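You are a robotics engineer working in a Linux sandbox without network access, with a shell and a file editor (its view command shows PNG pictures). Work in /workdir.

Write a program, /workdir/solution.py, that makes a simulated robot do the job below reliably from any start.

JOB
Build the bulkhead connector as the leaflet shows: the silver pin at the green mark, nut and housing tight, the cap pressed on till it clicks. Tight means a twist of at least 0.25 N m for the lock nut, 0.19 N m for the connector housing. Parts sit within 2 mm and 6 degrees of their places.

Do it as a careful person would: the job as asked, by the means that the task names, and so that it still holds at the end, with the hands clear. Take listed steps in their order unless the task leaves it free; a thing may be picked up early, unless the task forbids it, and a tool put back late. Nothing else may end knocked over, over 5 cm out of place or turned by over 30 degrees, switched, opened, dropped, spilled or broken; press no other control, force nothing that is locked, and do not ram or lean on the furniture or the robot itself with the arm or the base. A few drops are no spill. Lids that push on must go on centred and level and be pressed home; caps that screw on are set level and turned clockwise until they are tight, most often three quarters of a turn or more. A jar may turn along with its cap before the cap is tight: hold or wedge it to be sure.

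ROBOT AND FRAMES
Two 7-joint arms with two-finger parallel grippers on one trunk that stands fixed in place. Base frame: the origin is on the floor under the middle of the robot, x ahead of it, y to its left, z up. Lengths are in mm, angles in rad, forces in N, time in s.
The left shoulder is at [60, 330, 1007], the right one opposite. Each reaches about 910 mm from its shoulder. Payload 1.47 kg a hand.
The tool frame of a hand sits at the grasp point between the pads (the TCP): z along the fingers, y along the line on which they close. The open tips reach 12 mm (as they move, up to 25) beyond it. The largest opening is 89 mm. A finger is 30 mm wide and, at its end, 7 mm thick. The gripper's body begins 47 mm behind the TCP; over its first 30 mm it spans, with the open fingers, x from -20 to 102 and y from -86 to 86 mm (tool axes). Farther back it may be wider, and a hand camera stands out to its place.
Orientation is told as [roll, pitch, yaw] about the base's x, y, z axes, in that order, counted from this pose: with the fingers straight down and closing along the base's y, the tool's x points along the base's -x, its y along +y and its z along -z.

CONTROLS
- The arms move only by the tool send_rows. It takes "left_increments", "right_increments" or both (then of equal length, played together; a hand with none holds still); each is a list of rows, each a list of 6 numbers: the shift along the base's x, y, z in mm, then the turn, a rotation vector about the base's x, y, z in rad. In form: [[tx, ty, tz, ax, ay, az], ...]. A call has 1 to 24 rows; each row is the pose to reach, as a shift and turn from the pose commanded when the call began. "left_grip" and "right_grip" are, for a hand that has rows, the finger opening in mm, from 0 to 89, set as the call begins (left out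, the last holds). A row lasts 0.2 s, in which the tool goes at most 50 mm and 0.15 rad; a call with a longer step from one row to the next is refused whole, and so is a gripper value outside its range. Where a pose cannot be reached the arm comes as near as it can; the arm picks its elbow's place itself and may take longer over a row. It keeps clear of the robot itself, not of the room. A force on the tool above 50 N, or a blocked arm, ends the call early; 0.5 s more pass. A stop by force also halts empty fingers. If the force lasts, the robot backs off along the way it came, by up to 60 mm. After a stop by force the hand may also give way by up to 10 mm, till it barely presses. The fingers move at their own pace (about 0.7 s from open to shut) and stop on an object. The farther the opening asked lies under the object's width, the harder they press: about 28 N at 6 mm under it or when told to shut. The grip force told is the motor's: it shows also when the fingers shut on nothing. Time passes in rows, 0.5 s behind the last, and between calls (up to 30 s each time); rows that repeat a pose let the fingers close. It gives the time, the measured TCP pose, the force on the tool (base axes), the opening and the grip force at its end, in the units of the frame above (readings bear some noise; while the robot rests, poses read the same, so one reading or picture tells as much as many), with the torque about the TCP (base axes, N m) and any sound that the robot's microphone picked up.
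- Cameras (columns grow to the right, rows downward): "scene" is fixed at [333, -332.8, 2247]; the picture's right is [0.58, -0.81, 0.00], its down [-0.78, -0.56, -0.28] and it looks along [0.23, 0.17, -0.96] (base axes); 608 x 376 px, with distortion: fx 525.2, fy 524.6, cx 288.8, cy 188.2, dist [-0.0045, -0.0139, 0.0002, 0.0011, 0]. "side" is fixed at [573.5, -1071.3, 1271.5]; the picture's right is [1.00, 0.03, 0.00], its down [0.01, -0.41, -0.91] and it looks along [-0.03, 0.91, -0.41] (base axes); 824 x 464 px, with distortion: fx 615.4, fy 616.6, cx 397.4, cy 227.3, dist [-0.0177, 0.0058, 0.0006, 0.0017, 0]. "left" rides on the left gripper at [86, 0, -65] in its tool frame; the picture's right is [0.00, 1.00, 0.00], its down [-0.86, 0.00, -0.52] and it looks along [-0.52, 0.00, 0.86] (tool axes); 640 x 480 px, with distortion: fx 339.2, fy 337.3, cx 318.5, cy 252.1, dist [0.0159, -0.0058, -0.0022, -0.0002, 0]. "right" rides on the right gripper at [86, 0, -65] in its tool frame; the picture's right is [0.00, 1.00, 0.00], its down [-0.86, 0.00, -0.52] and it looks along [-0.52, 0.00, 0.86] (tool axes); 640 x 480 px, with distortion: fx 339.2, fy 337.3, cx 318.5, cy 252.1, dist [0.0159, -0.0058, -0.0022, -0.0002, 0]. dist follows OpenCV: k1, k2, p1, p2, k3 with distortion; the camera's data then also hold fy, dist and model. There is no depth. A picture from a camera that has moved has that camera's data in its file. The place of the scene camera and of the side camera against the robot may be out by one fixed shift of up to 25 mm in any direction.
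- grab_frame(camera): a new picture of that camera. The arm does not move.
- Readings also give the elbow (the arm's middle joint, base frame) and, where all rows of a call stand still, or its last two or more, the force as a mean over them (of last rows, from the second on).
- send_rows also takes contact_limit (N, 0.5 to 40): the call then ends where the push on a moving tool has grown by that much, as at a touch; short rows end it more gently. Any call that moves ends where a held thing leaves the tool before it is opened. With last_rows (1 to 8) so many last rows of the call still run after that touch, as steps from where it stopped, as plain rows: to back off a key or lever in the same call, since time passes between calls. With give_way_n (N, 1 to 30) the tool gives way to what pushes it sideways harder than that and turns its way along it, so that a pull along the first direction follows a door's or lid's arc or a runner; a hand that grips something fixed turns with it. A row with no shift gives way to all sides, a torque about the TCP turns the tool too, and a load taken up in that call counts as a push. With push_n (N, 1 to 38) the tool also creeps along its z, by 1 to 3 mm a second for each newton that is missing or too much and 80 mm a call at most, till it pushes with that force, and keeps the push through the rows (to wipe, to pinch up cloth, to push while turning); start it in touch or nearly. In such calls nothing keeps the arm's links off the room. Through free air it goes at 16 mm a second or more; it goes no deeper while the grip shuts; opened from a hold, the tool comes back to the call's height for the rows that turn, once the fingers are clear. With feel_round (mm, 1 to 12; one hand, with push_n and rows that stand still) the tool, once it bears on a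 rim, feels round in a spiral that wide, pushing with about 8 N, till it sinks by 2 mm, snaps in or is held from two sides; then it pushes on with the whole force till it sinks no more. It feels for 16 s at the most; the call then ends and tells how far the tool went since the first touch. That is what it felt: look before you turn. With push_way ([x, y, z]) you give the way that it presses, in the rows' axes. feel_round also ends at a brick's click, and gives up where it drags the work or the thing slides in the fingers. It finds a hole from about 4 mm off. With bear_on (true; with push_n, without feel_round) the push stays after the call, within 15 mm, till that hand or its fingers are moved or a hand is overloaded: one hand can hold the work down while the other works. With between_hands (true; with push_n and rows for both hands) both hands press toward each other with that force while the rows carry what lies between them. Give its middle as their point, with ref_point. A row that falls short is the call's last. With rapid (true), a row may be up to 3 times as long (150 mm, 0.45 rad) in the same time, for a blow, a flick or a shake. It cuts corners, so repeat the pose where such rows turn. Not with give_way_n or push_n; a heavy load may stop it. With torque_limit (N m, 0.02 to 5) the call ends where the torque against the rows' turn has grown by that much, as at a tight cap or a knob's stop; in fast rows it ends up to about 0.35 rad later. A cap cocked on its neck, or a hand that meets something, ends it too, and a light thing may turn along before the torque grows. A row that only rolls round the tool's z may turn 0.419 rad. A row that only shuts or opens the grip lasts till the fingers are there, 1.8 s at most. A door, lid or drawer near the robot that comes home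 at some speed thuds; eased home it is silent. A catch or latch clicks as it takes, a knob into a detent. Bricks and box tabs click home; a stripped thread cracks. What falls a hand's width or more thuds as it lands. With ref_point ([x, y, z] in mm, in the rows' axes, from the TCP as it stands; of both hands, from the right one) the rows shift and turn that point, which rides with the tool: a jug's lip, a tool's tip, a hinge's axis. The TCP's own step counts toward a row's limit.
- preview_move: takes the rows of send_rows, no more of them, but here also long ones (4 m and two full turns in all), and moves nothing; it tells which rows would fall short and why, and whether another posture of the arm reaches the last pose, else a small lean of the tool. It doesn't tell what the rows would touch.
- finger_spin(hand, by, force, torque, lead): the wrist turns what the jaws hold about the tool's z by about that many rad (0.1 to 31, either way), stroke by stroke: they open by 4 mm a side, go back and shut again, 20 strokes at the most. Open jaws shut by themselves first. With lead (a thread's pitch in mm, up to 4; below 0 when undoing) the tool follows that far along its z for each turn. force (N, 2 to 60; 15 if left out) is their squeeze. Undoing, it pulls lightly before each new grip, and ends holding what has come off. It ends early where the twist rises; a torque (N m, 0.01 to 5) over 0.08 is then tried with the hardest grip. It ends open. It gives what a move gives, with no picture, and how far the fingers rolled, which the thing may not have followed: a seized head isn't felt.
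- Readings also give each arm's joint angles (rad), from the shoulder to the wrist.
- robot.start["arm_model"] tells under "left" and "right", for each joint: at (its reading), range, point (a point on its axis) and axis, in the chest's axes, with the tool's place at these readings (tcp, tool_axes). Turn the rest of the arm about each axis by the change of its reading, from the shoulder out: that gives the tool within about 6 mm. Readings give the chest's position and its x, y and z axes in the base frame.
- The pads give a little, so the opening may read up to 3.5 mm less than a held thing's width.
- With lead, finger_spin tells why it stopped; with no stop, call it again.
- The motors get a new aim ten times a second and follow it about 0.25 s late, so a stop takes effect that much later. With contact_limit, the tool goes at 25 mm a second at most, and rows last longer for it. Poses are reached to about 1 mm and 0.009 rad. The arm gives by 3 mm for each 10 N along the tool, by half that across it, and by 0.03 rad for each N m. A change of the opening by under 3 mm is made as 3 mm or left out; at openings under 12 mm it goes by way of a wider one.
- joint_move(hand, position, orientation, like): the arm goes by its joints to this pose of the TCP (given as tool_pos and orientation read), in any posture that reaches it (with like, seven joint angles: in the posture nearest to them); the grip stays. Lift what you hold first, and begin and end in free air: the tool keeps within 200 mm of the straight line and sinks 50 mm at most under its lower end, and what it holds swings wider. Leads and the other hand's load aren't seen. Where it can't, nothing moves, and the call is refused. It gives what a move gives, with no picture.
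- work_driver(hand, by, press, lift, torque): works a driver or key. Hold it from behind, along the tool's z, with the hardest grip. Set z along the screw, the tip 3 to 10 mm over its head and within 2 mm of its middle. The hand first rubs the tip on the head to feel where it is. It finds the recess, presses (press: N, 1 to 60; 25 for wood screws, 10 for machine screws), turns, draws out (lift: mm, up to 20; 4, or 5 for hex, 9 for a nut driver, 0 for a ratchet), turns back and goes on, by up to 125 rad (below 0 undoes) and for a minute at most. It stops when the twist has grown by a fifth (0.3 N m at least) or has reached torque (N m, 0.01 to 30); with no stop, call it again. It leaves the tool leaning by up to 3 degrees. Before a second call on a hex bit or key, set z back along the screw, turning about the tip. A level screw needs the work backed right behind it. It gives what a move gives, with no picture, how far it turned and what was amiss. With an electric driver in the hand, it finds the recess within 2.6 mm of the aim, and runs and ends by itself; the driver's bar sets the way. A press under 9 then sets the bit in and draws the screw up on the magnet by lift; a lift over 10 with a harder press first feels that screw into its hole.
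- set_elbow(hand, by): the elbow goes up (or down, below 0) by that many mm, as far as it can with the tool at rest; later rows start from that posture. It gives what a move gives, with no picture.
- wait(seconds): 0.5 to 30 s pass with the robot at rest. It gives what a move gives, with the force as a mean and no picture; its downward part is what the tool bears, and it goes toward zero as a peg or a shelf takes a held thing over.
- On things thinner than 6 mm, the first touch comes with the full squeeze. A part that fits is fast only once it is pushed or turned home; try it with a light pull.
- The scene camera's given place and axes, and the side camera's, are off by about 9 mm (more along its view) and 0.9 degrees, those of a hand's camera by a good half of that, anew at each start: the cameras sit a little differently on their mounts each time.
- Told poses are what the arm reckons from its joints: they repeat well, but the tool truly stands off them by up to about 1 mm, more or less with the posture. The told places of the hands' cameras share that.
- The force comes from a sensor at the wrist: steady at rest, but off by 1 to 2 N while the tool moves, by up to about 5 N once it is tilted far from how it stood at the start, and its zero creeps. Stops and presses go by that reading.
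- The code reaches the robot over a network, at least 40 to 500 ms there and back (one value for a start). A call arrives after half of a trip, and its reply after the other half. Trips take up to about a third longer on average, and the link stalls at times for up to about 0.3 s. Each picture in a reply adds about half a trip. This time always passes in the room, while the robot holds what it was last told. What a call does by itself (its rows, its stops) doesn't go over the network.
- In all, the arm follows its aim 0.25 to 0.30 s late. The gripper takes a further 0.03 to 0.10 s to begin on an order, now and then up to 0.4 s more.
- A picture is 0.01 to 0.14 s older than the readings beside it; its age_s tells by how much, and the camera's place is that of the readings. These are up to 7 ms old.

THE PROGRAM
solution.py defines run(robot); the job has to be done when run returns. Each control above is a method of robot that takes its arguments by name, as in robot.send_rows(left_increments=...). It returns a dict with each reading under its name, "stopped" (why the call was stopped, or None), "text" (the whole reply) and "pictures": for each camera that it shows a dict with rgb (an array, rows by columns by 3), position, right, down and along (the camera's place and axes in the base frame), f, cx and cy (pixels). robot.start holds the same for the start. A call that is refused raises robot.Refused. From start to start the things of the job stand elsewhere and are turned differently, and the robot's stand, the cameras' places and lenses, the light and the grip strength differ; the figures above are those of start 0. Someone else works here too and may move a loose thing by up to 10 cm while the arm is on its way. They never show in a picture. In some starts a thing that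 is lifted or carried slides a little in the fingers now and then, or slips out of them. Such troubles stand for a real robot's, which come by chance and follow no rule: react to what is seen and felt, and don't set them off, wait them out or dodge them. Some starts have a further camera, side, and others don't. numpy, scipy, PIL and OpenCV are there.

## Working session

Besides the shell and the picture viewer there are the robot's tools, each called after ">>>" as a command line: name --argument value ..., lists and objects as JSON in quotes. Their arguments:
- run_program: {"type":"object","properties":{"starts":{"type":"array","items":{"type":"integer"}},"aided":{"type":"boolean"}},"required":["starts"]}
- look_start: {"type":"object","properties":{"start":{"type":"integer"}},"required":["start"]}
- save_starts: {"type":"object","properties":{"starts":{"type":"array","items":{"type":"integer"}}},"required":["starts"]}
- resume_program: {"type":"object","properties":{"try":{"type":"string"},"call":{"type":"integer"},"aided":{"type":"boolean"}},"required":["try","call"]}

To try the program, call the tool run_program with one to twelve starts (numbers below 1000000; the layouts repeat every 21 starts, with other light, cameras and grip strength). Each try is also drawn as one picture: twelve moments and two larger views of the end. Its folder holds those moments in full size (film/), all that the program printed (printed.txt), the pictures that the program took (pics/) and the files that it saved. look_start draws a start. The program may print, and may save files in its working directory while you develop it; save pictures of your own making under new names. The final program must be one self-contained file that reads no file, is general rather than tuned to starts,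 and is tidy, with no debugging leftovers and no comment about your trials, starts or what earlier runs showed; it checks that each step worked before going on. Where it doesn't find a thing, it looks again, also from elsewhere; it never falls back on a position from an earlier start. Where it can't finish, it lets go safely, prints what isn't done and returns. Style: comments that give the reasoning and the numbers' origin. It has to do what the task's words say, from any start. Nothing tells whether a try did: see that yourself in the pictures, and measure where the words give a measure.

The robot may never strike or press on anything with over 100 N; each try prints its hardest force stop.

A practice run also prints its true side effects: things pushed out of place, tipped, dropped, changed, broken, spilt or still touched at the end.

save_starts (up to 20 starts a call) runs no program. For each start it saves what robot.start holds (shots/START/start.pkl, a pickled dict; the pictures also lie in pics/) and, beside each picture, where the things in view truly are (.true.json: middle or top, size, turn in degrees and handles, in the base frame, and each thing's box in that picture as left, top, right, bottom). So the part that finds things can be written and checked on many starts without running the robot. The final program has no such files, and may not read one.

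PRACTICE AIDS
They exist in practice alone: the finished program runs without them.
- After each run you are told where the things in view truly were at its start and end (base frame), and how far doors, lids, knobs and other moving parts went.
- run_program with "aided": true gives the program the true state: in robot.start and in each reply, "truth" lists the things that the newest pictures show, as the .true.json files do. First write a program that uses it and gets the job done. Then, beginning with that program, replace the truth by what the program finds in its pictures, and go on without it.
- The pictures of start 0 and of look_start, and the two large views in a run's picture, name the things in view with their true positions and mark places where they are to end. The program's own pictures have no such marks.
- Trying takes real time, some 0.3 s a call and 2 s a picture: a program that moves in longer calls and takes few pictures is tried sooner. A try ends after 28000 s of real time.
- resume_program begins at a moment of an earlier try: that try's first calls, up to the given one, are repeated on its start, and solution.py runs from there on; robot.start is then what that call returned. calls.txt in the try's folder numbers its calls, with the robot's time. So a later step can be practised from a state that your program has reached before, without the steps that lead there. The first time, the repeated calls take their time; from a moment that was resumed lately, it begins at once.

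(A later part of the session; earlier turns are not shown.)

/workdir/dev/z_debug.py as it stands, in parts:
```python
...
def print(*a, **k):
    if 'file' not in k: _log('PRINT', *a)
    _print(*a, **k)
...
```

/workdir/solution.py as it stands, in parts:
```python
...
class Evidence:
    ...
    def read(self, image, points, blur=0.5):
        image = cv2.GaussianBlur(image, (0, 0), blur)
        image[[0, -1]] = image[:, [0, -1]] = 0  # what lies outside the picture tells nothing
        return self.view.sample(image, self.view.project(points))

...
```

>>> run_program --starts '[312,313,314,315,316,317,318,319,320,321,322,323]' --aided false

```text
start 312: the program ran to its end; ended at 973 s after 393 calls; force stops 0; side effects: none; picture: runs/084_start312/film.png
truly, at the start (base frame, mm): flange gasket middle [665.0, 170.0, 756.0], turned -90.0 degrees; lower insert middle [553.0, -73.0, 755.0], turned 76.0 degrees; earth pin middle [685.0, -185.0, 787.0], turned -90.0 degrees; contact pin middle [685.0, -221.0, 785.0], turned -90.0 degrees; contact pin middle [645.0, -149.0, 785.0], turned -90.0 degrees; contact pin middle [645.0, -185.0, 785.0], turned -90.0 degrees; contact pin middle [645.0, -221.0, 785.0], turned -90.0 degrees; contact pin middle [685.0, -149.0, 785.0], turned -90.0 degrees; seal disc middle [595.0, 286.0, 744.0], turned 72.0 degrees; upper insert middle [753.0, 155.0, 747.0], turned -1.0 degrees; coding ring middle [836.0, -324.0, 745.0], turned 28.0 degrees; lock nut middle [675.0, 279.0, 745.0], turned -119.0 degrees; connector housing middle [828.0, 84.0, 770.0], turned 34.0 degrees; dust cap middle [767.0, -219.0, 747.0], turned -120.0 degrees; connector shell middle [665.0, 0.0, 763.0], turned -90.0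 degrees
truly, at the end (base frame, mm): flange gasket middle [665.0, 0.0, 766.0], turned -91.0 degrees; lower insert middle [666.0, 1.0, 779.0], turned -90.0 degrees; earth pin middle [665.0, -12.0, 790.0], turned -87.0 degrees; contact pin middle [675.0, 7.0, 788.0], turned -60.0 degrees; contact pin middle [654.0, -6.0, 788.0], turned -60.0 degrees; contact pin middle [665.0, 13.0, 788.0], turned -90.0 degrees; contact pin middle [675.0, -6.0, 788.0], turned -61.0 degrees; contact pin middle [654.0, 7.0, 788.0], turned -43.0 degrees; seal disc middle [665.0, 0.0, 800.0], turned 29.0 degrees; upper insert middle [665.0, 1.0, 811.0], turned -31.0 degrees; coding ring middle [665.0, 1.0, 819.0], turned 51.0 degrees; lock nut middle [665.0, 0.0, 772.0], turned -179.0 degrees; connector housing middle [665.0, 0.0, 808.0], turned 68.0 degrees; dust cap middle [665.0, 0.0, 836.0], turned -96.0 degrees

start 313: the program ran to its end; ended at 915 s after 404 calls; force stops 0; side effects: none; picture: runs/084_start313/film.png
truly, at the start (base frame, mm): flange gasket middle [665.0, 270.0, 756.0], turned -90.0 degrees; lower insert middle [803.0, 274.0, 755.0], turned -130.0 degrees; earth pin middle [685.0, -85.0, 787.0], turned -90.0 degrees; contact pin middle [685.0, -121.0, 785.0], turned -90.0 degrees; contact pin middle [645.0, -49.0, 785.0], turned -90.0 degrees; contact pin middle [645.0, -85.0, 785.0], turned -90.0 degrees; contact pin middle [645.0, -121.0, 785.0], turned -90.0 degrees; contact pin middle [685.0, -49.0, 785.0], turned -90.0 degrees; seal disc middle [723.0, 396.0, 744.0], turned 143.0 degrees; upper insert middle [566.0, 265.0, 747.0], turned -149.0 degrees; coding ring middle [577.0, 36.0, 745.0], turned -8.0 degrees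; lock nut middle [612.0, 398.0, 745.0], turned 76.0 degrees; connector housing middle [804.0, 20.0, 770.0], turned -73.0 degrees; dust cap middle [830.0, -136.0, 747.0], turned 7.0 degrees
truly, at the end (base frame, mm): flange gasket middle [665.0, 100.0, 766.0], turned -84.0 degrees; lower insert middle [666.0, 100.0, 779.0], turned -90.0 degrees; earth pin middle [665.0, 87.0, 790.0], turned -91.0 degrees; contact pin middle [676.0, 93.0, 788.0], turned -48.0 degrees; contact pin middle [654.0, 106.0, 788.0], turned -76.0 degrees; contact pin middle [665.0, 112.0, 788.0], turned -49.0 degrees; contact pin middle [676.0, 105.0, 788.0], turned -76.0 degrees; contact pin middle [654.0, 93.0, 788.0], turned -92.0 degrees; seal disc middle [665.0, 100.0, 800.0], turned 89.0 degrees; upper insert middle [665.0, 99.0, 811.0], turned -91.0 degrees; coding ring middle [665.0, 100.0, 819.0], turned 36.0 degrees; lock nut middle [665.0, 100.0, 772.0], turned 3.0 degrees; connector housing middle [665.0, 100.0, 808.0], turned -23.0 degrees; dust cap middle [665.0, 100.0, 836.0], turned 27.0 degrees; connector shell middle [665.0, 100.0, 763.0], turned -90.0 degrees; harness clip middle [1029.0, -446.0, 752.0], turned -20.0 degrees
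the lower insert is not where it was; looking again

start 314: the program ran to its end; ended at 1195 s after 493 calls; force stops 0; side effects: none; picture: runs/084_start314/film.png
truly, at the start (base frame, mm): flange gasket middle [665.0, 70.0, 756.0], turned -90.0 degrees; lower insert middle [894.0, 84.0, 755.0], turned -4.0 degrees; earth pin middle [685.0, -285.0, 787.0], turned -90.0 degrees; contact pin middle [685.0, -321.0, 785.0], turned -90.0 degrees; contact pin middle [645.0, -249.0, 785.0], turned -90.0 degrees; contact pin middle [645.0, -285.0, 785.0], turned -90.0 degrees; contact pin middle [645.0, -321.0, 785.0], turned -90.0 degrees; contact pin middle [685.0, -249.0, 785.0], turned -90.0 degrees; seal disc middle [790.0, -43.0, 744.0], turned 123.0 degrees; upper insert middle [748.0, 260.0, 747.0], turned -128.0 degrees; coding ring middle [567.0, -203.0, 745.0], turned 12.0 degrees; lock nut middle [590.0, 171.0, 745.0], turned 28.0 degrees; connector housing middle [783.0, -229.0, 770.0], turned -66.0 degrees; dust cap middle [729.0, -392.0, 747.0], turned -49.0 degrees; connector shell middle [665.0, -100.0, 763.0], turned -90.0 degrees
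truly, at the end (base frame, mm): flange gasket middle [665.0, -100.0, 766.0], turned -98.0 degrees; lower insert middle [667.0, -100.0, 779.0], turned -91.0 degrees; earth pin middle [665.0, -113.0, 790.0], turned -91.0 degrees; contact pin middle [677.0, -94.0, 788.0], turned -61.0 degrees; contact pin middle [655.0, -106.0, 788.0], turned -61.0 degrees; contact pin middle [666.0, -88.0, 788.0], turned -64.0 degrees; contact pin middle [676.0, -107.0, 788.0], turned -32.0 degrees; contact pin middle [655.0, -94.0, 788.0], turned -32.0 degrees; seal disc middle [665.0, -100.0, 800.0], turned 149.0 degrees; upper insert middle [666.0, -100.0, 811.0], turned -152.0 degrees; coding ring middle [666.0, -100.0, 819.0], turned 77.0 degrees; lock nut middle [665.0, -100.0, 772.0], turned -3.0 degrees; connector housing middle [665.0, -100.0, 808.0], turned -41.0 degrees; dust cap middle [665.0, -100.0, 836.0], turned -12.0 degrees; connector leaflet middle [966.0, -218.0, 873.0], turned -90.0 degrees; connector shell middle [665.0, -100.0, 763.0], turned -91.0 degrees
the lower insert slipped out of the fingers; looking again
the lower insert slipped out of the fingers; looking again
the coding ring is not where it was; looking again

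start 315: the program ran to its end; ended at 1027 s after 420 calls; force stops 0; side effects: none; picture: runs/084_start315/film.png
truly, at the start (base frame, mm): flange gasket middle [665.0, 170.0, 756.0], turned -90.0 degrees; lower insert middle [575.0, -86.0, 755.0], turned -26.0 degrees; earth pin middle [685.0, -185.0, 787.0], turned -90.0 degrees; contact pin middle [685.0, -221.0, 785.0], turned -90.0 degrees; contact pin middle [645.0, -149.0, 785.0], turned -90.0 degrees; contact pin middle [645.0, -185.0, 785.0], turned -90.0 degrees; contact pin middle [645.0, -221.0, 785.0], turned -90.0 degrees; contact pin middle [685.0, -149.0, 785.0], turned -90.0 degrees; seal disc middle [792.0, 49.0, 744.0], turned -162.0 degrees; upper insert middle [577.0, 45.0, 747.0], turned 46.0 degrees; coding ring middle [763.0, -415.0, 745.0], turned -46.0 degrees; lock nut middle [762.0, 369.0, 745.0], turned 20.0 degrees; connector housing middle [805.0, -127.0, 770.0], turned -54.0 degrees; dust cap middle [731.0, -304.0, 747.0], turned 42.0 degrees; connector shell middle [665.0, 0.0, 763.0], turned -90.0 degrees
truly, at the end (base frame, mm): flange gasket middle [665.0, 0.0, 766.0], turned -93.0 degrees; lower insert middle [666.0, 1.0, 779.0], turned -90.0 degrees; earth pin middle [664.0, -12.0, 790.0], turned -90.0 degrees; contact pin middle [675.0, 7.0, 788.0], turned -56.0 degrees; contact pin middle [654.0, -5.0, 788.0], turned -58.0 degrees; contact pin middle [665.0, 13.0, 788.0], turned -30.0 degrees; contact pin middle [675.0, -6.0, 788.0], turned -61.0 degrees; contact pin middle [654.0, 7.0, 788.0], turned -43.0 degrees; seal disc middle [665.0, 1.0, 800.0], turned 150.0 degrees; upper insert middle [664.0, 0.0, 811.0], turned 89.0 degrees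; coding ring middle [665.0, 1.0, 819.0], turned -13.0 degrees; lock nut middle [665.0, 0.0, 772.0], turned -22.0 degrees; connector housing middle [665.0, 0.0, 808.0], turned 6.0 degrees; dust cap middle [665.0, 0.0, 836.0], turned 65.0 degrees
the gold pin slipped out of the fingers; looking again
the seal disc slipped out of the fingers; looking again

start 316: the program ran to its end; ended at 1080 s after 399 calls; force stops 0; side effects: none; picture: runs/084_start316/film.png
truly, at the start (base frame, mm): flange gasket middle [665.0, 170.0, 756.0], turned -90.0 degrees; lower insert middle [779.0, -163.0, 755.0], turned -126.0 degrees; earth pin middle [685.0, -185.0, 787.0], turned -90.0 degrees; contact pin middle [685.0, -221.0, 785.0], turned -90.0 degrees; contact pin middle [645.0, -149.0, 785.0], turned -90.0 degrees; contact pin middle [645.0, -185.0, 785.0], turned -90.0 degrees; contact pin middle [645.0, -221.0, 785.0], turned -90.0 degrees; contact pin middle [685.0, -149.0, 785.0], turned -90.0 degrees; seal disc middle [760.0, 288.0, 744.0], turned 100.0 degrees; upper insert middle [550.0, 60.0, 747.0], turned -60.0 degrees; coding ring middle [548.0, -124.0, 745.0], turned -133.0 degrees; lock nut middle [633.0, 273.0, 745.0], turned -5.0 degrees; connector housing middle [844.0, -8.0, 770.0], turned -170.0 degrees; dust cap middle [676.0, -301.0, 747.0], turned -96.0 degrees; connector shell middle [665.0, 0.0, 763.0], turned -90.0 degrees
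truly, at the end (base frame, mm): flange gasket middle [665.0, 1.0, 766.0], turned -91.0 degrees; lower insert middle [667.0, 1.0, 779.0], turned -89.0 degrees; earth pin middle [666.0, -12.0, 790.0], turned -89.0 degrees; contact pin middle [676.0, 7.0, 788.0], turned -56.0 degrees; contact pin middle [655.0, -6.0, 788.0], turned -51.0 degrees; contact pin middle [665.0, 13.0, 788.0], turned -89.0 degrees; contact pin middle [676.0, -5.0, 788.0], turned -65.0 degrees; contact pin middle [655.0, 7.0, 788.0], turned -29.0 degrees; seal disc middle [666.0, 0.0, 800.0], turned 91.0 degrees; upper insert middle [666.0, 1.0, 811.0], turned -89.0 degrees; coding ring middle [665.0, 1.0, 819.0], turned -118.0 degrees; lock nut middle [665.0, 0.0, 772.0], turned 5.0 degrees; connector housing middle [665.0, 0.0, 808.0], turned -109.0 degrees; dust cap middle [665.0, 0.0, 836.0], turned -43.0 degrees

start 317: the program ran to its end; ended at 1181 s after 483 calls; force stops 0; side effects: none; picture: runs/084_start317/film.png
truly, at the start (base frame, mm): flange gasket middle [665.0, 170.0, 756.0], turned -90.0 degrees; lower insert middle [661.0, 269.0, 755.0], turned -149.0 degrees; earth pin middle [685.0, -185.0, 787.0], turned -90.0 degrees; contact pin middle [685.0, -221.0, 785.0], turned -90.0 degrees; contact pin middle [645.0, -149.0, 785.0], turned -90.0 degrees; contact pin middle [645.0, -185.0, 785.0], turned -90.0 degrees; contact pin middle [645.0, -221.0, 785.0], turned -90.0 degrees; contact pin middle [685.0, -149.0, 785.0], turned -90.0 degrees; seal disc middle [747.0, 210.0, 744.0], turned 74.0 degrees; upper insert middle [579.0, 253.0, 747.0], turned -136.0 degrees; coding ring middle [798.0, -296.0, 745.0], turned 86.0 degrees; lock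 nut middle [552.0, 137.0, 745.0], turned 102.0 degrees; connector housing middle [780.0, -156.0, 770.0], turned 58.0 degrees; dust cap middle [569.0, -272.0, 747.0], turned 55.0 degrees; connector shell middle [665.0, 0.0, 763.0], turned -90.0 degrees
truly, at the end (base frame, mm): flange gasket middle [665.0, 0.0, 766.0], turned -91.0 degrees; lower insert middle [666.0, 0.0, 779.0], turned -90.0 degrees; earth pin middle [665.0, -12.0, 790.0], turned -90.0 degrees; contact pin middle [676.0, 6.0, 788.0], turned -60.0 degrees; contact pin middle [655.0, -6.0, 788.0], turned -62.0 degrees; contact pin middle [665.0, 13.0, 788.0], turned 60.0 degrees; contact pin middle [676.0, -6.0, 788.0], turned -61.0 degrees; contact pin middle [654.0, 7.0, 788.0], turned -49.0 degrees; seal disc middle [665.0, 0.0, 800.0], turned 30.0 degrees; upper insert middle [665.0, 0.0, 811.0], turned -91.0 degrees; coding ring middle [666.0, 0.0, 819.0], turned 110.0 degrees; lock nut middle [665.0, 0.0, 772.0], turned 81.0 degrees; connector housing middle [665.0, 0.0, 808.0], turned 79.0 degrees; dust cap middle [665.0, 1.0, 836.0], turned 29.0 degrees
the lower insert is not where it was; looking again
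the gold pin slipped out of the fingers; looking again

start 318: the program ran to its end; ended at 975 s after 397 calls; force stops 0; side effects: none; picture: runs/084_start318/film.png
truly, at the start (base frame, mm): flange gasket middle [665.0, 170.0, 756.0], turned -90.0 degrees; lower insert middle [718.0, 298.0, 755.0], turned 21.0 degrees; earth pin middle [685.0, -185.0, 787.0], turned -90.0 degrees; contact pin middle [685.0, -221.0, 785.0], turned -90.0 degrees; contact pin middle [645.0, -149.0, 785.0], turned -90.0 degrees; contact pin middle [645.0, -185.0, 785.0], turned -90.0 degrees; contact pin middle [645.0, -221.0, 785.0], turned -90.0 degrees; contact pin middle [685.0, -149.0, 785.0], turned -90.0 degrees; seal disc middle [564.0, 43.0, 744.0], turned 153.0 degrees; upper insert middle [707.0, 96.0, 747.0], turned -152.0 degrees; coding ring middle [799.0, -182.0, 745.0], turned -84.0 degrees; lock nut middle [562.0, 253.0, 745.0], turned -35.0 degrees; connector housing middle [807.0, 20.0, 770.0], turned -111.0 degrees; dust cap middle [694.0, -354.0, 747.0], turned -5.0 degrees; connector shell middle [665.0, 0.0, 763.0], turned -90.0 degrees
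truly, at the end (base frame, mm): flange gasket middle [665.0, 0.0, 766.0], turned -91.0 degrees; lower insert middle [666.0, 0.0, 779.0], turned -90.0 degrees; earth pin middle [665.0, -12.0, 790.0], turned -90.0 degrees; contact pin middle [676.0, 6.0, 788.0], turned -60.0 degrees; contact pin middle [654.0, -6.0, 788.0], turned -60.0 degrees; contact pin middle [665.0, 13.0, 788.0], turned -88.0 degrees; contact pin middle [675.0, -6.0, 788.0], turned -60.0 degrees; contact pin middle [654.0, 7.0, 788.0], turned -33.0 degrees; seal disc middle [665.0, 0.0, 800.0], turned 149.0 degrees; upper insert middle [665.0, 1.0, 811.0], turned -90.0 degrees; coding ring middle [665.0, 1.0, 819.0], turned -73.0 degrees; lock nut middle [665.0, 0.0, 772.0], turned -17.0 degrees; connector housing middle [665.0, 0.0, 808.0], turned -68.0 degrees; dust cap middle [665.0, 0.0, 836.0], turned 48.0 degrees
the lower insert slipped out of the fingers; looking again

start 319: the program ran to its end; ended at 1073 s after 414 calls; force stops 0; side effects: none; picture: runs/084_start319/film.png
truly, at the start (base frame, mm): flange gasket middle [660.0, 171.0, 756.0], turned -89.0 degrees; lower insert middle [773.0, 36.0, 755.0], turned 72.0 degrees; earth pin middle [685.0, -185.0, 787.0], turned -90.0 degrees; contact pin middle [685.0, -221.0, 785.0], turned -90.0 degrees; contact pin middle [645.0, -149.0, 785.0], turned -90.0 degrees; contact pin middle [645.0, -185.0, 785.0], turned -90.0 degrees; contact pin middle [645.0, -221.0, 785.0], turned -90.0 degrees; contact pin middle [685.0, -149.0, 785.0], turned -90.0 degrees; seal disc middle [593.0, 364.0, 744.0], turned -142.0 degrees; upper insert middle [770.0, 236.0, 747.0], turned 140.0 degrees; coding ring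 middle [565.0, -120.0, 745.0], turned 17.0 degrees; lock nut middle [574.0, 174.0, 745.0], turned -61.0 degrees; connector housing middle [775.0, -174.0, 770.0], turned 172.0 degrees; dust cap middle [610.0, -408.0, 747.0], turned -126.0 degrees; connector shell middle [665.0, 0.0, 763.0], turned -90.0 degrees
truly, at the end (base frame, mm): flange gasket middle [665.0, 1.0, 766.0], turned -92.0 degrees; lower insert middle [666.0, 0.0, 779.0], turned -91.0 degrees; earth pin middle [664.0, -12.0, 790.0], turned -91.0 degrees; contact pin middle [676.0, 6.0, 788.0], turned -59.0 degrees; contact pin middle [654.0, -6.0, 788.0], turned -61.0 degrees; contact pin middle [665.0, 13.0, 788.0], turned -91.0 degrees; contact pin middle [676.0, -6.0, 788.0], turned -62.0 degrees; contact pin middle [654.0, 7.0, 788.0], turned -49.0 degrees; seal disc middle [665.0, 0.0, 800.0], turned -152.0 degrees; upper insert middle [665.0, 0.0, 811.0], turned 89.0 degrees; coding ring middle [665.0, 0.0, 819.0], turned 33.0 degrees; lock nut middle [665.0, 0.0, 772.0], turned -74.0 degrees; connector housing middle [665.0, 0.0, 808.0], turned -166.0 degrees; dust cap middle [665.0, 0.0, 835.0], turned -134.0 degrees

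start 320: the program ran to its end; ended at 998 s after 396 calls; force stops 0; side effects: none; picture: runs/084_start320/film.png
truly, at the start (base frame, mm): flange gasket middle [665.0, 270.0, 756.0], turned -90.0 degrees; lower insert middle [835.0, 65.0, 755.0], turned 175.0 degrees; earth pin middle [685.0, -85.0, 787.0], turned -90.0 degrees; contact pin middle [685.0, -121.0, 785.0], turned -90.0 degrees; contact pin middle [645.0, -49.0, 785.0], turned -90.0 degrees; contact pin middle [645.0, -85.0, 785.0], turned -90.0 degrees; contact pin middle [645.0, -121.0, 785.0], turned -90.0 degrees; contact pin middle [685.0, -49.0, 785.0], turned -90.0 degrees; seal disc middle [561.0, 158.0, 744.0], turned -150.0 degrees; upper insert middle [766.0, 373.0, 747.0], turned -109.0 degrees; coding ring middle [750.0, 116.0, 745.0], turned 75.0 degrees; lock nut middle [655.0, 401.0, 745.0], turned -131.0 degrees; connector housing middle [779.0, -28.0, 770.0], turned -64.0 degrees; dust cap middle [794.0, -125.0, 747.0], turned 71.0 degrees; connector shell middle [665.0, 100.0, 763.0], turned -90.0 degrees
truly, at the end (base frame, mm): flange gasket middle [666.0, 100.0, 766.0], turned -84.0 degrees; lower insert middle [666.0, 100.0, 779.0], turned -90.0 degrees; earth pin middle [665.0, 88.0, 790.0], turned -90.0 degrees; contact pin middle [676.0, 107.0, 788.0], turned -80.0 degrees; contact pin middle [654.0, 94.0, 788.0], turned -59.0 degrees; contact pin middle [665.0, 113.0, 788.0], turned -48.0 degrees; contact pin middle [676.0, 94.0, 788.0], turned -89.0 degrees; contact pin middle [654.0, 107.0, 788.0], turned -89.0 degrees; seal disc middle [665.0, 101.0, 800.0], turned -150.0 degrees; upper insert middle [665.0, 101.0, 811.0], turned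 -150.0 degrees; coding ring middle [665.0, 100.0, 819.0], turned 68.0 degrees; lock nut middle [665.0, 100.0, 772.0], turned -135.0 degrees; connector housing middle [665.0, 100.0, 808.0], turned -17.0 degrees; dust cap middle [665.0, 100.0, 835.0], turned 91.0 degrees; connector shell middle [665.0, 100.0, 763.0], turned -91.0 degrees
the housing is not where it was; looking again

start 321: the program ran to its end; ended at 1209 s after 484 calls; force stops 0; side effects: none; picture: runs/084_start321/film.png
truly, at the start (base frame, mm): flange gasket middle [715.0, 220.0, 756.0], turned -90.0 degrees; lower insert middle [605.0, 66.0, 755.0], turned -57.0 degrees; earth pin middle [735.0, -135.0, 787.0], turned -90.0 degrees; contact pin middle [735.0, -171.0, 785.0], turned -90.0 degrees; contact pin middle [695.0, -99.0, 785.0], turned -90.0 degrees; contact pin middle [695.0, -135.0, 785.0], turned -90.0 degrees; contact pin middle [695.0, -171.0, 785.0], turned -90.0 degrees; contact pin middle [735.0, -99.0, 785.0], turned -90.0 degrees; seal disc middle [857.0, 191.0, 744.0], turned -61.0 degrees; upper insert middle [598.0, 183.0, 747.0], turned -17.0 degrees; coding ring middle [644.0, -252.0, 745.0], turned 110.0 degrees; lock nut middle [783.0, 324.0, 745.0], turned 39.0 degrees; connector housing middle [870.0, 100.0, 770.0], turned 67.0 degrees; dust cap middle [738.0, -287.0, 747.0], turned -37.0 degrees; connector shell middle [715.0, 50.0, 763.0], turned -90.0 degrees
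truly, at the end (base frame, mm): flange gasket middle [715.0, 50.0, 766.0], turned -116.0 degrees; lower insert middle [716.0, 50.0, 779.0], turned -92.0 degrees; earth pin middle [715.0, 38.0, 790.0], turned -92.0 degrees; contact pin middle [726.0, 56.0, 788.0], turned -93.0 degrees; contact pin middle [704.0, 44.0, 788.0], turned -60.0 degrees; contact pin middle [716.0, 63.0, 788.0], turned -124.0 degrees; contact pin middle [726.0, 44.0, 788.0], turned -63.0 degrees; contact pin middle [704.0, 57.0, 788.0], turned -30.0 degrees; seal disc middle [715.0, 50.0, 800.0], turned -92.0 degrees; upper insert middle [715.0, 50.0, 811.0], turned -32.0 degrees; coding ring middle [715.0, 51.0, 819.0], turned 94.0 degrees; lock nut middle [715.0, 50.0, 772.0], turned 14.0 degrees; connector housing middle [715.0, 50.0, 808.0], turned 96.0 degrees; dust cap middle [715.0, 50.0, 836.0], turned -12.0 degrees
the gold pin slipped out of the fingers; looking again

start 322: the program ran to its end; ended at 960 s after 424 calls; force stops 0; side effects: none; picture: runs/084_start322/film.png
truly, at the start (base frame, mm): flange gasket middle [669.0, 217.0, 756.0], turned -89.0 degrees; lower insert middle [846.0, 380.0, 755.0], turned 130.0 degrees; earth pin middle [685.0, -135.0, 787.0], turned -90.0 degrees; contact pin middle [685.0, -171.0, 785.0], turned -90.0 degrees; contact pin middle [645.0, -99.0, 785.0], turned -90.0 degrees; contact pin middle [645.0, -135.0, 785.0], turned -90.0 degrees; contact pin middle [645.0, -171.0, 785.0], turned -90.0 degrees; contact pin middle [685.0, -99.0, 785.0], turned -90.0 degrees; seal disc middle [565.0, -35.0, 744.0], turned -108.0 degrees; upper insert middle [565.0, 213.0, 747.0], turned -148.0 degrees; coding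 ring middle [824.0, -22.0, 745.0], turned -54.0 degrees; lock nut middle [762.0, 345.0, 745.0], turned 29.0 degrees; connector housing middle [817.0, -114.0, 770.0], turned -13.0 degrees; dust cap middle [720.0, -250.0, 747.0], turned -100.0 degrees; connector shell middle [665.0, 50.0, 763.0], turned -90.0 degrees
truly, at the end (base frame, mm): flange gasket middle [665.0, 50.0, 766.0], turned -91.0 degrees; lower insert middle [666.0, 50.0, 779.0], turned -91.0 degrees; earth pin middle [664.0, 38.0, 790.0], turned -90.0 degrees; contact pin middle [675.0, 44.0, 788.0], turned -31.0 degrees; contact pin middle [654.0, 56.0, 788.0], turned -71.0 degrees; contact pin middle [665.0, 63.0, 788.0], turned -45.0 degrees; contact pin middle [676.0, 56.0, 788.0], turned -73.0 degrees; contact pin middle [654.0, 44.0, 788.0], turned -32.0 degrees; seal disc middle [665.0, 50.0, 800.0], turned -91.0 degrees; upper insert middle [664.0, 50.0, 811.0], turned 150.0 degrees; coding ring middle [665.0, 51.0, 819.0], turned 13.0 degrees; lock nut middle [665.0, 50.0, 772.0], turned -8.0 degrees; connector housing middle [665.0, 50.0, 808.0], turned 13.0 degrees; dust cap middle [665.0, 50.0, 836.0], turned -83.0 degrees; harness clip middle [1029.0, -495.0, 752.0], turned -20.0 degrees
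the gold pin slipped out of the fingers; looking again

start 323: the program ran to its end; ended at 1026 s after 392 calls; force stops 0; side effects: none; picture: runs/084_start323/film.png
truly, at the start (base frame, mm): flange gasket middle [665.0, 170.0, 756.0], turned -90.0 degrees; lower insert middle [560.0, 345.0, 755.0], turned -98.0 degrees; earth pin middle [685.0, -185.0, 787.0], turned -90.0 degrees; contact pin middle [685.0, -221.0, 785.0], turned -90.0 degrees; contact pin middle [645.0, -149.0, 785.0], turned -90.0 degrees; contact pin middle [645.0, -185.0, 785.0], turned -90.0 degrees; contact pin middle [645.0, -221.0, 785.0], turned -90.0 degrees; contact pin middle [685.0, -149.0, 785.0], turned -90.0 degrees; seal disc middle [564.0, 90.0, 744.0], turned -178.0 degrees; upper insert middle [840.0, 25.0, 747.0], turned 83.0 degrees; coding ring middle [577.0, -81.0, 745.0], turned -98.0 degrees; lock nut middle [706.0, 313.0, 745.0], turned -79.0 degrees; connector housing middle [821.0, -57.0, 770.0], turned 112.0 degrees; dust cap middle [668.0, -361.0, 747.0], turned 81.0 degrees; connector shell middle [665.0, 0.0, 763.0], turned -90.0 degrees
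truly, at the end (base frame, mm): flange gasket middle [664.0, 0.0, 766.0], turned -92.0 degrees; lower insert middle [667.0, 0.0, 779.0], turned -91.0 degrees; earth pin middle [665.0, -12.0, 790.0], turned -91.0 degrees; contact pin middle [676.0, 6.0, 788.0], turned -63.0 degrees; contact pin middle [654.0, -6.0, 788.0], turned -61.0 degrees; contact pin middle [666.0, 13.0, 788.0], turned -93.0 degrees; contact pin middle [676.0, -6.0, 788.0], turned -66.0 degrees; contact pin middle [654.0, 7.0, 788.0], turned -46.0 degrees; seal disc middle [665.0, 0.0, 800.0], turned 148.0 degrees; upper insert middle [665.0, 0.0, 811.0], turned 148.0 degrees; coding ring middle [666.0, 0.0, 819.0], turned -112.0 degrees; lock nut middle [665.0, 0.0, 772.0], turned -131.0 degrees; connector housing middle [665.0, 0.0, 808.0], turned 169.0 degrees; dust cap middle [665.0, 0.0, 836.0], turned 84.0 degrees
```

View /workdir/runs/084_start321/film.png

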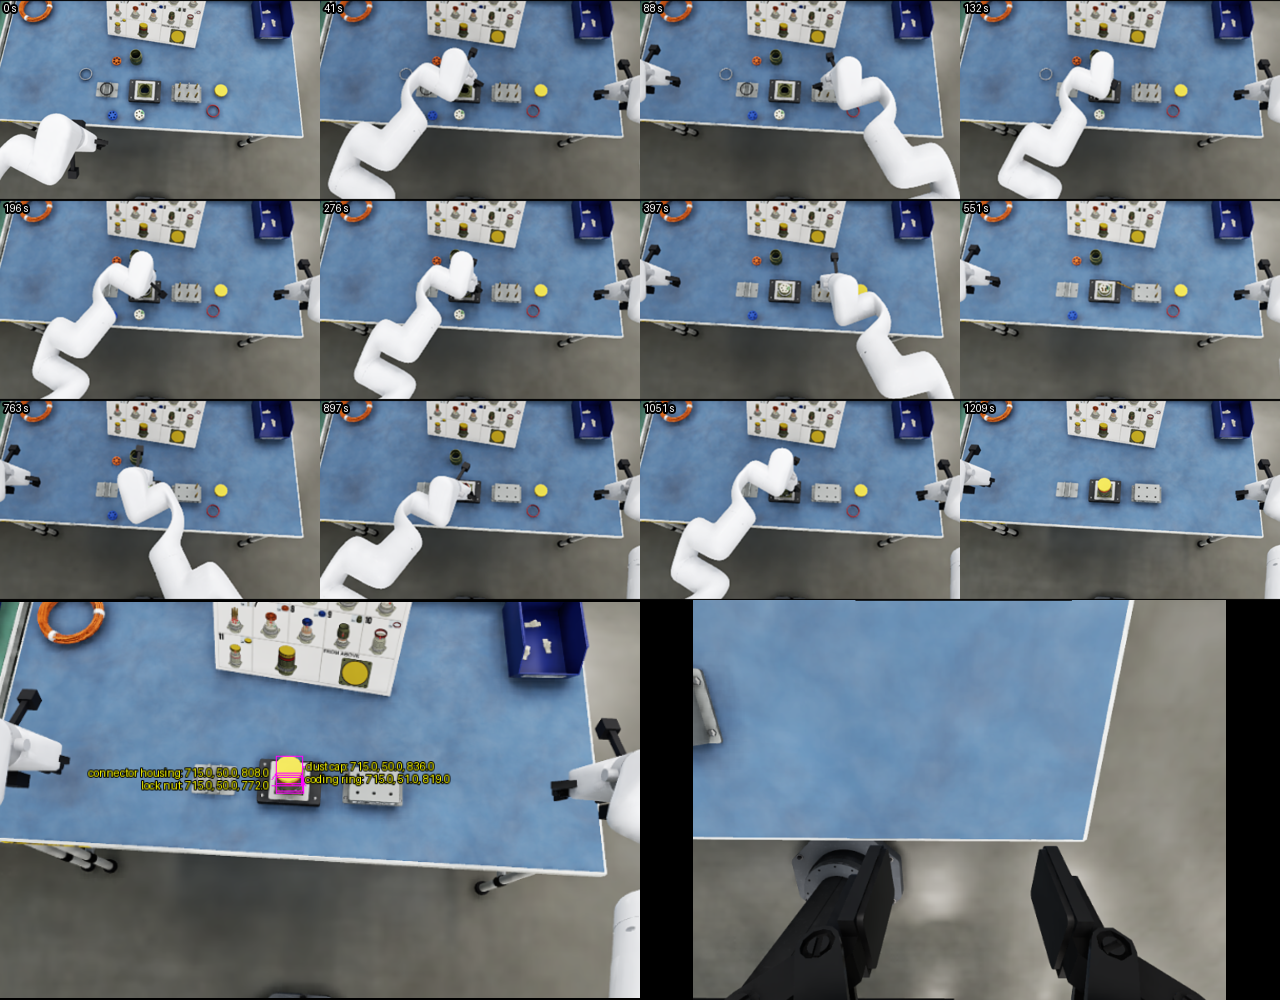

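```bash
cd /workdir; ls runs/084_start321 runs/084_start321/film; ls runs/084_start321/pics | head -30; grep -n -i "gasket" solution.py; sed -n 1,60p solution.py
```

```text
runs/084_start321:
calls.txt
film
film.png
pics
printed.txt
solution.py

runs/084_start321/film:
00_0s.png
01_41s.png
02_88s.png
03_132s.png
04_196s.png
05_276s.png
06_397s.png
07_551s.png
08_763s.png
09_897s.png
10_1051s.png
11_1209s.png
000_left.json
000_left.png
000_right.json
000_right.png
000_scene.json
000_scene.png
000_side.json
000_side.png
005_left.json
005_left.png
008_left.json
008_left.png
012_right.json
012_right.png
014_right.json
014_right.png
018_left.json
018_left.png
021_left.json
021_left.png
023_left.json
023_left.png
026_left.json
026_left.png
029_left.json
029_left.png
034_right.json
034_right.png
036_right.json
036_right.png
472:GASKET = Part("gasket", Shape((-0.5, -0.5, 0), 60, [], [(25, 29.1, 0, 4)]),
494:LOOSE = (GASKET, NUT, LOWER, SEAL, UPPER, HOUSING, RING, CAP)
642:        if part is GASKET:  # black has no hue to speak of
1043:        if part is GASKET and lean < 19:
1045:        # The gasket would fold if squeezed across, so it is pinched by its wall.
1046:        for wall in (0,) if part is not GASKET else (arm.sign,) if upright else (1, -1):
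1102:        for gap in (4.5,) if part is GASKET else (7.0, 4.0):
1308:        self.stand = Pose(self.lying[GASKET].at, self.fixture.axes)
1327:        if part is GASKET and self.stand and not (pose and pose.distance_to(self.stand) < 20):
1515:        self.proud = 0.0  # how far above its rest the gasket has been felt
1534:        if part is GASKET or part in PINS and pose.tilt > ON_ITS_SIDE:
1565:        loose = 4 if part is GASKET else 0.3  # held by its wall, it can sag and swing
1577:        if support > 0.3 and (part is GASKET or seen.distance_to(held) > 3.5 or seen.angle_to(held) > 4.5):
1784:        if part in (GASKET, NUT, RING):  # what they sit on stands out above them
1853:            sits = self.bed_gasket() if part is GASKET else self.settle(part, seat)
1870:    def bed_gasket(self):
1874:            heights.append(self.press(GASKET, 10, heading))
1877:                return self.proud > -2 or self.inspect(GASKET, CENTRE) is not None
1882:    def gasket(self):
1883:        self.fit_part(GASKET)
1896:                # The fingertips must keep above the gasket, or its drag would pass for tightness.
1966:    steps = [("finding the parts", job.bench.survey), ("gasket", job.gasket), ("lock nut", job.nut),
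"""Build the bulkhead connector in the leaflet's order.

The hand cameras are calibrated on the fixture's white plate and then find every part. Each part
is sighted again just before it is taken, measured in the fingers, lowered by feel and inspected
in its place. One that has been moved or has slipped is sought, stood up again if need be, and
fetched anew. Nut and housing are turned until they bear their twist; the cap is pressed till it clicks.
"""
import contextlib
import copy
import functools
import itertools
from dataclasses import dataclass, field, replace

import cv2
import numpy as np
from scipy import ndimage
from scipy.optimize import least_squares
from scipy.spatial.transform import Rotation

# ---------------------------------------------------------------------------------------------
# Geometry helpers. Lengths are in mm; headings, leans and yaws are in degrees.
# ---------------------------------------------------------------------------------------------

UP = np.array([0.0, 0.0, 1.0])


def rot(vector):
    return Rotation.from_rotvec(vector).as_matrix()


def rotvec(matrix):
    return Rotation.from_matrix(matrix).as_rotvec()


def spin(angle):
    """The turn by so many degrees about the vertical."""
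    cos, sin = np.cos(np.radians(angle)), np.sin(np.radians(angle))
    return np.array([[cos, -sin, 0], [sin, cos, 0], [0, 0, 1]])


def level(heading):
    """The horizontal unit vector that points to this heading."""
    return spin(heading)[:, 0]


def heading_of(vector):
    return np.degrees(np.arctan2(vector[1], vector[0]))


def wrap(angle, period=360.0):
    return (angle + period / 2) % period - period / 2


def unit(vectors):
    return vectors / (np.linalg.norm(vectors, axis=-1, keepdims=True) + 1e-12)


def span(low, high, step):
    """Evenly spaced values from low to high, both included, at most a step apart."""
    return np.linspace(low, high, int(np.ceil((high - low) / step - 1e-9)) + 1)
```

```bash
cd /workdir; for d in runs/081_start* runs/084_start*; do cmp -s $d/solution.py solution.py && s=same || s=DIFF; echo "$d $s: $(grep -v '^$' $d/printed.txt | tr '\n' '|')"; done; python -c "import ast;ast.parse(open('solution.py').read());print('ok')"
```

```text
runs/081_start212 same: 
runs/081_start213 same: the coding ring slipped out of the fingers; looking again|
runs/081_start214 same: 
runs/081_start215 same: 
runs/081_start216 same: the gold pin slipped out of the fingers; looking again|the gold pin slipped out of the fingers; looking again|the fingers did not close on the gold pin; looking again|the fingers did not close on the gold pin; looking again|the gold pin slipped out of the fingers; looking again|
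runs/081_start217 same: the silver pin slipped out of the fingers; looking again|
runs/081_start218 same: the lower insert slipped out of the fingers; looking again|the lower insert is not where it was; looking again|
runs/081_start219 same: 
runs/081_start220 same: 
runs/081_start221 same: 
runs/081_start222 same: 
runs/081_start223 same: 
runs/084_start312 same: 
runs/084_start313 same: the lower insert is not where it was; looking again|
runs/084_start314 same: the lower insert slipped out of the fingers; looking again|the lower insert slipped out of the fingers; looking again|the coding ring is not where it was; looking again|
runs/084_start315 same: the gold pin slipped out of the fingers; looking again|the seal disc slipped out of the fingers; looking again|
runs/084_start316 same: 
runs/084_start317 same: the lower insert is not where it was; looking again|the gold pin slipped out of the fingers; looking again|
runs/084_start318 same: the lower insert slipped out of the fingers; looking again|
runs/084_start319 same: 
runs/084_start320 same: the housing is not where it was; looking again|
runs/084_start321 same: the gold pin slipped out of the fingers; looking again|
runs/084_start322 same: the gold pin slipped out of the fingers; looking again|
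runs/084_start323 same: 
ok
```

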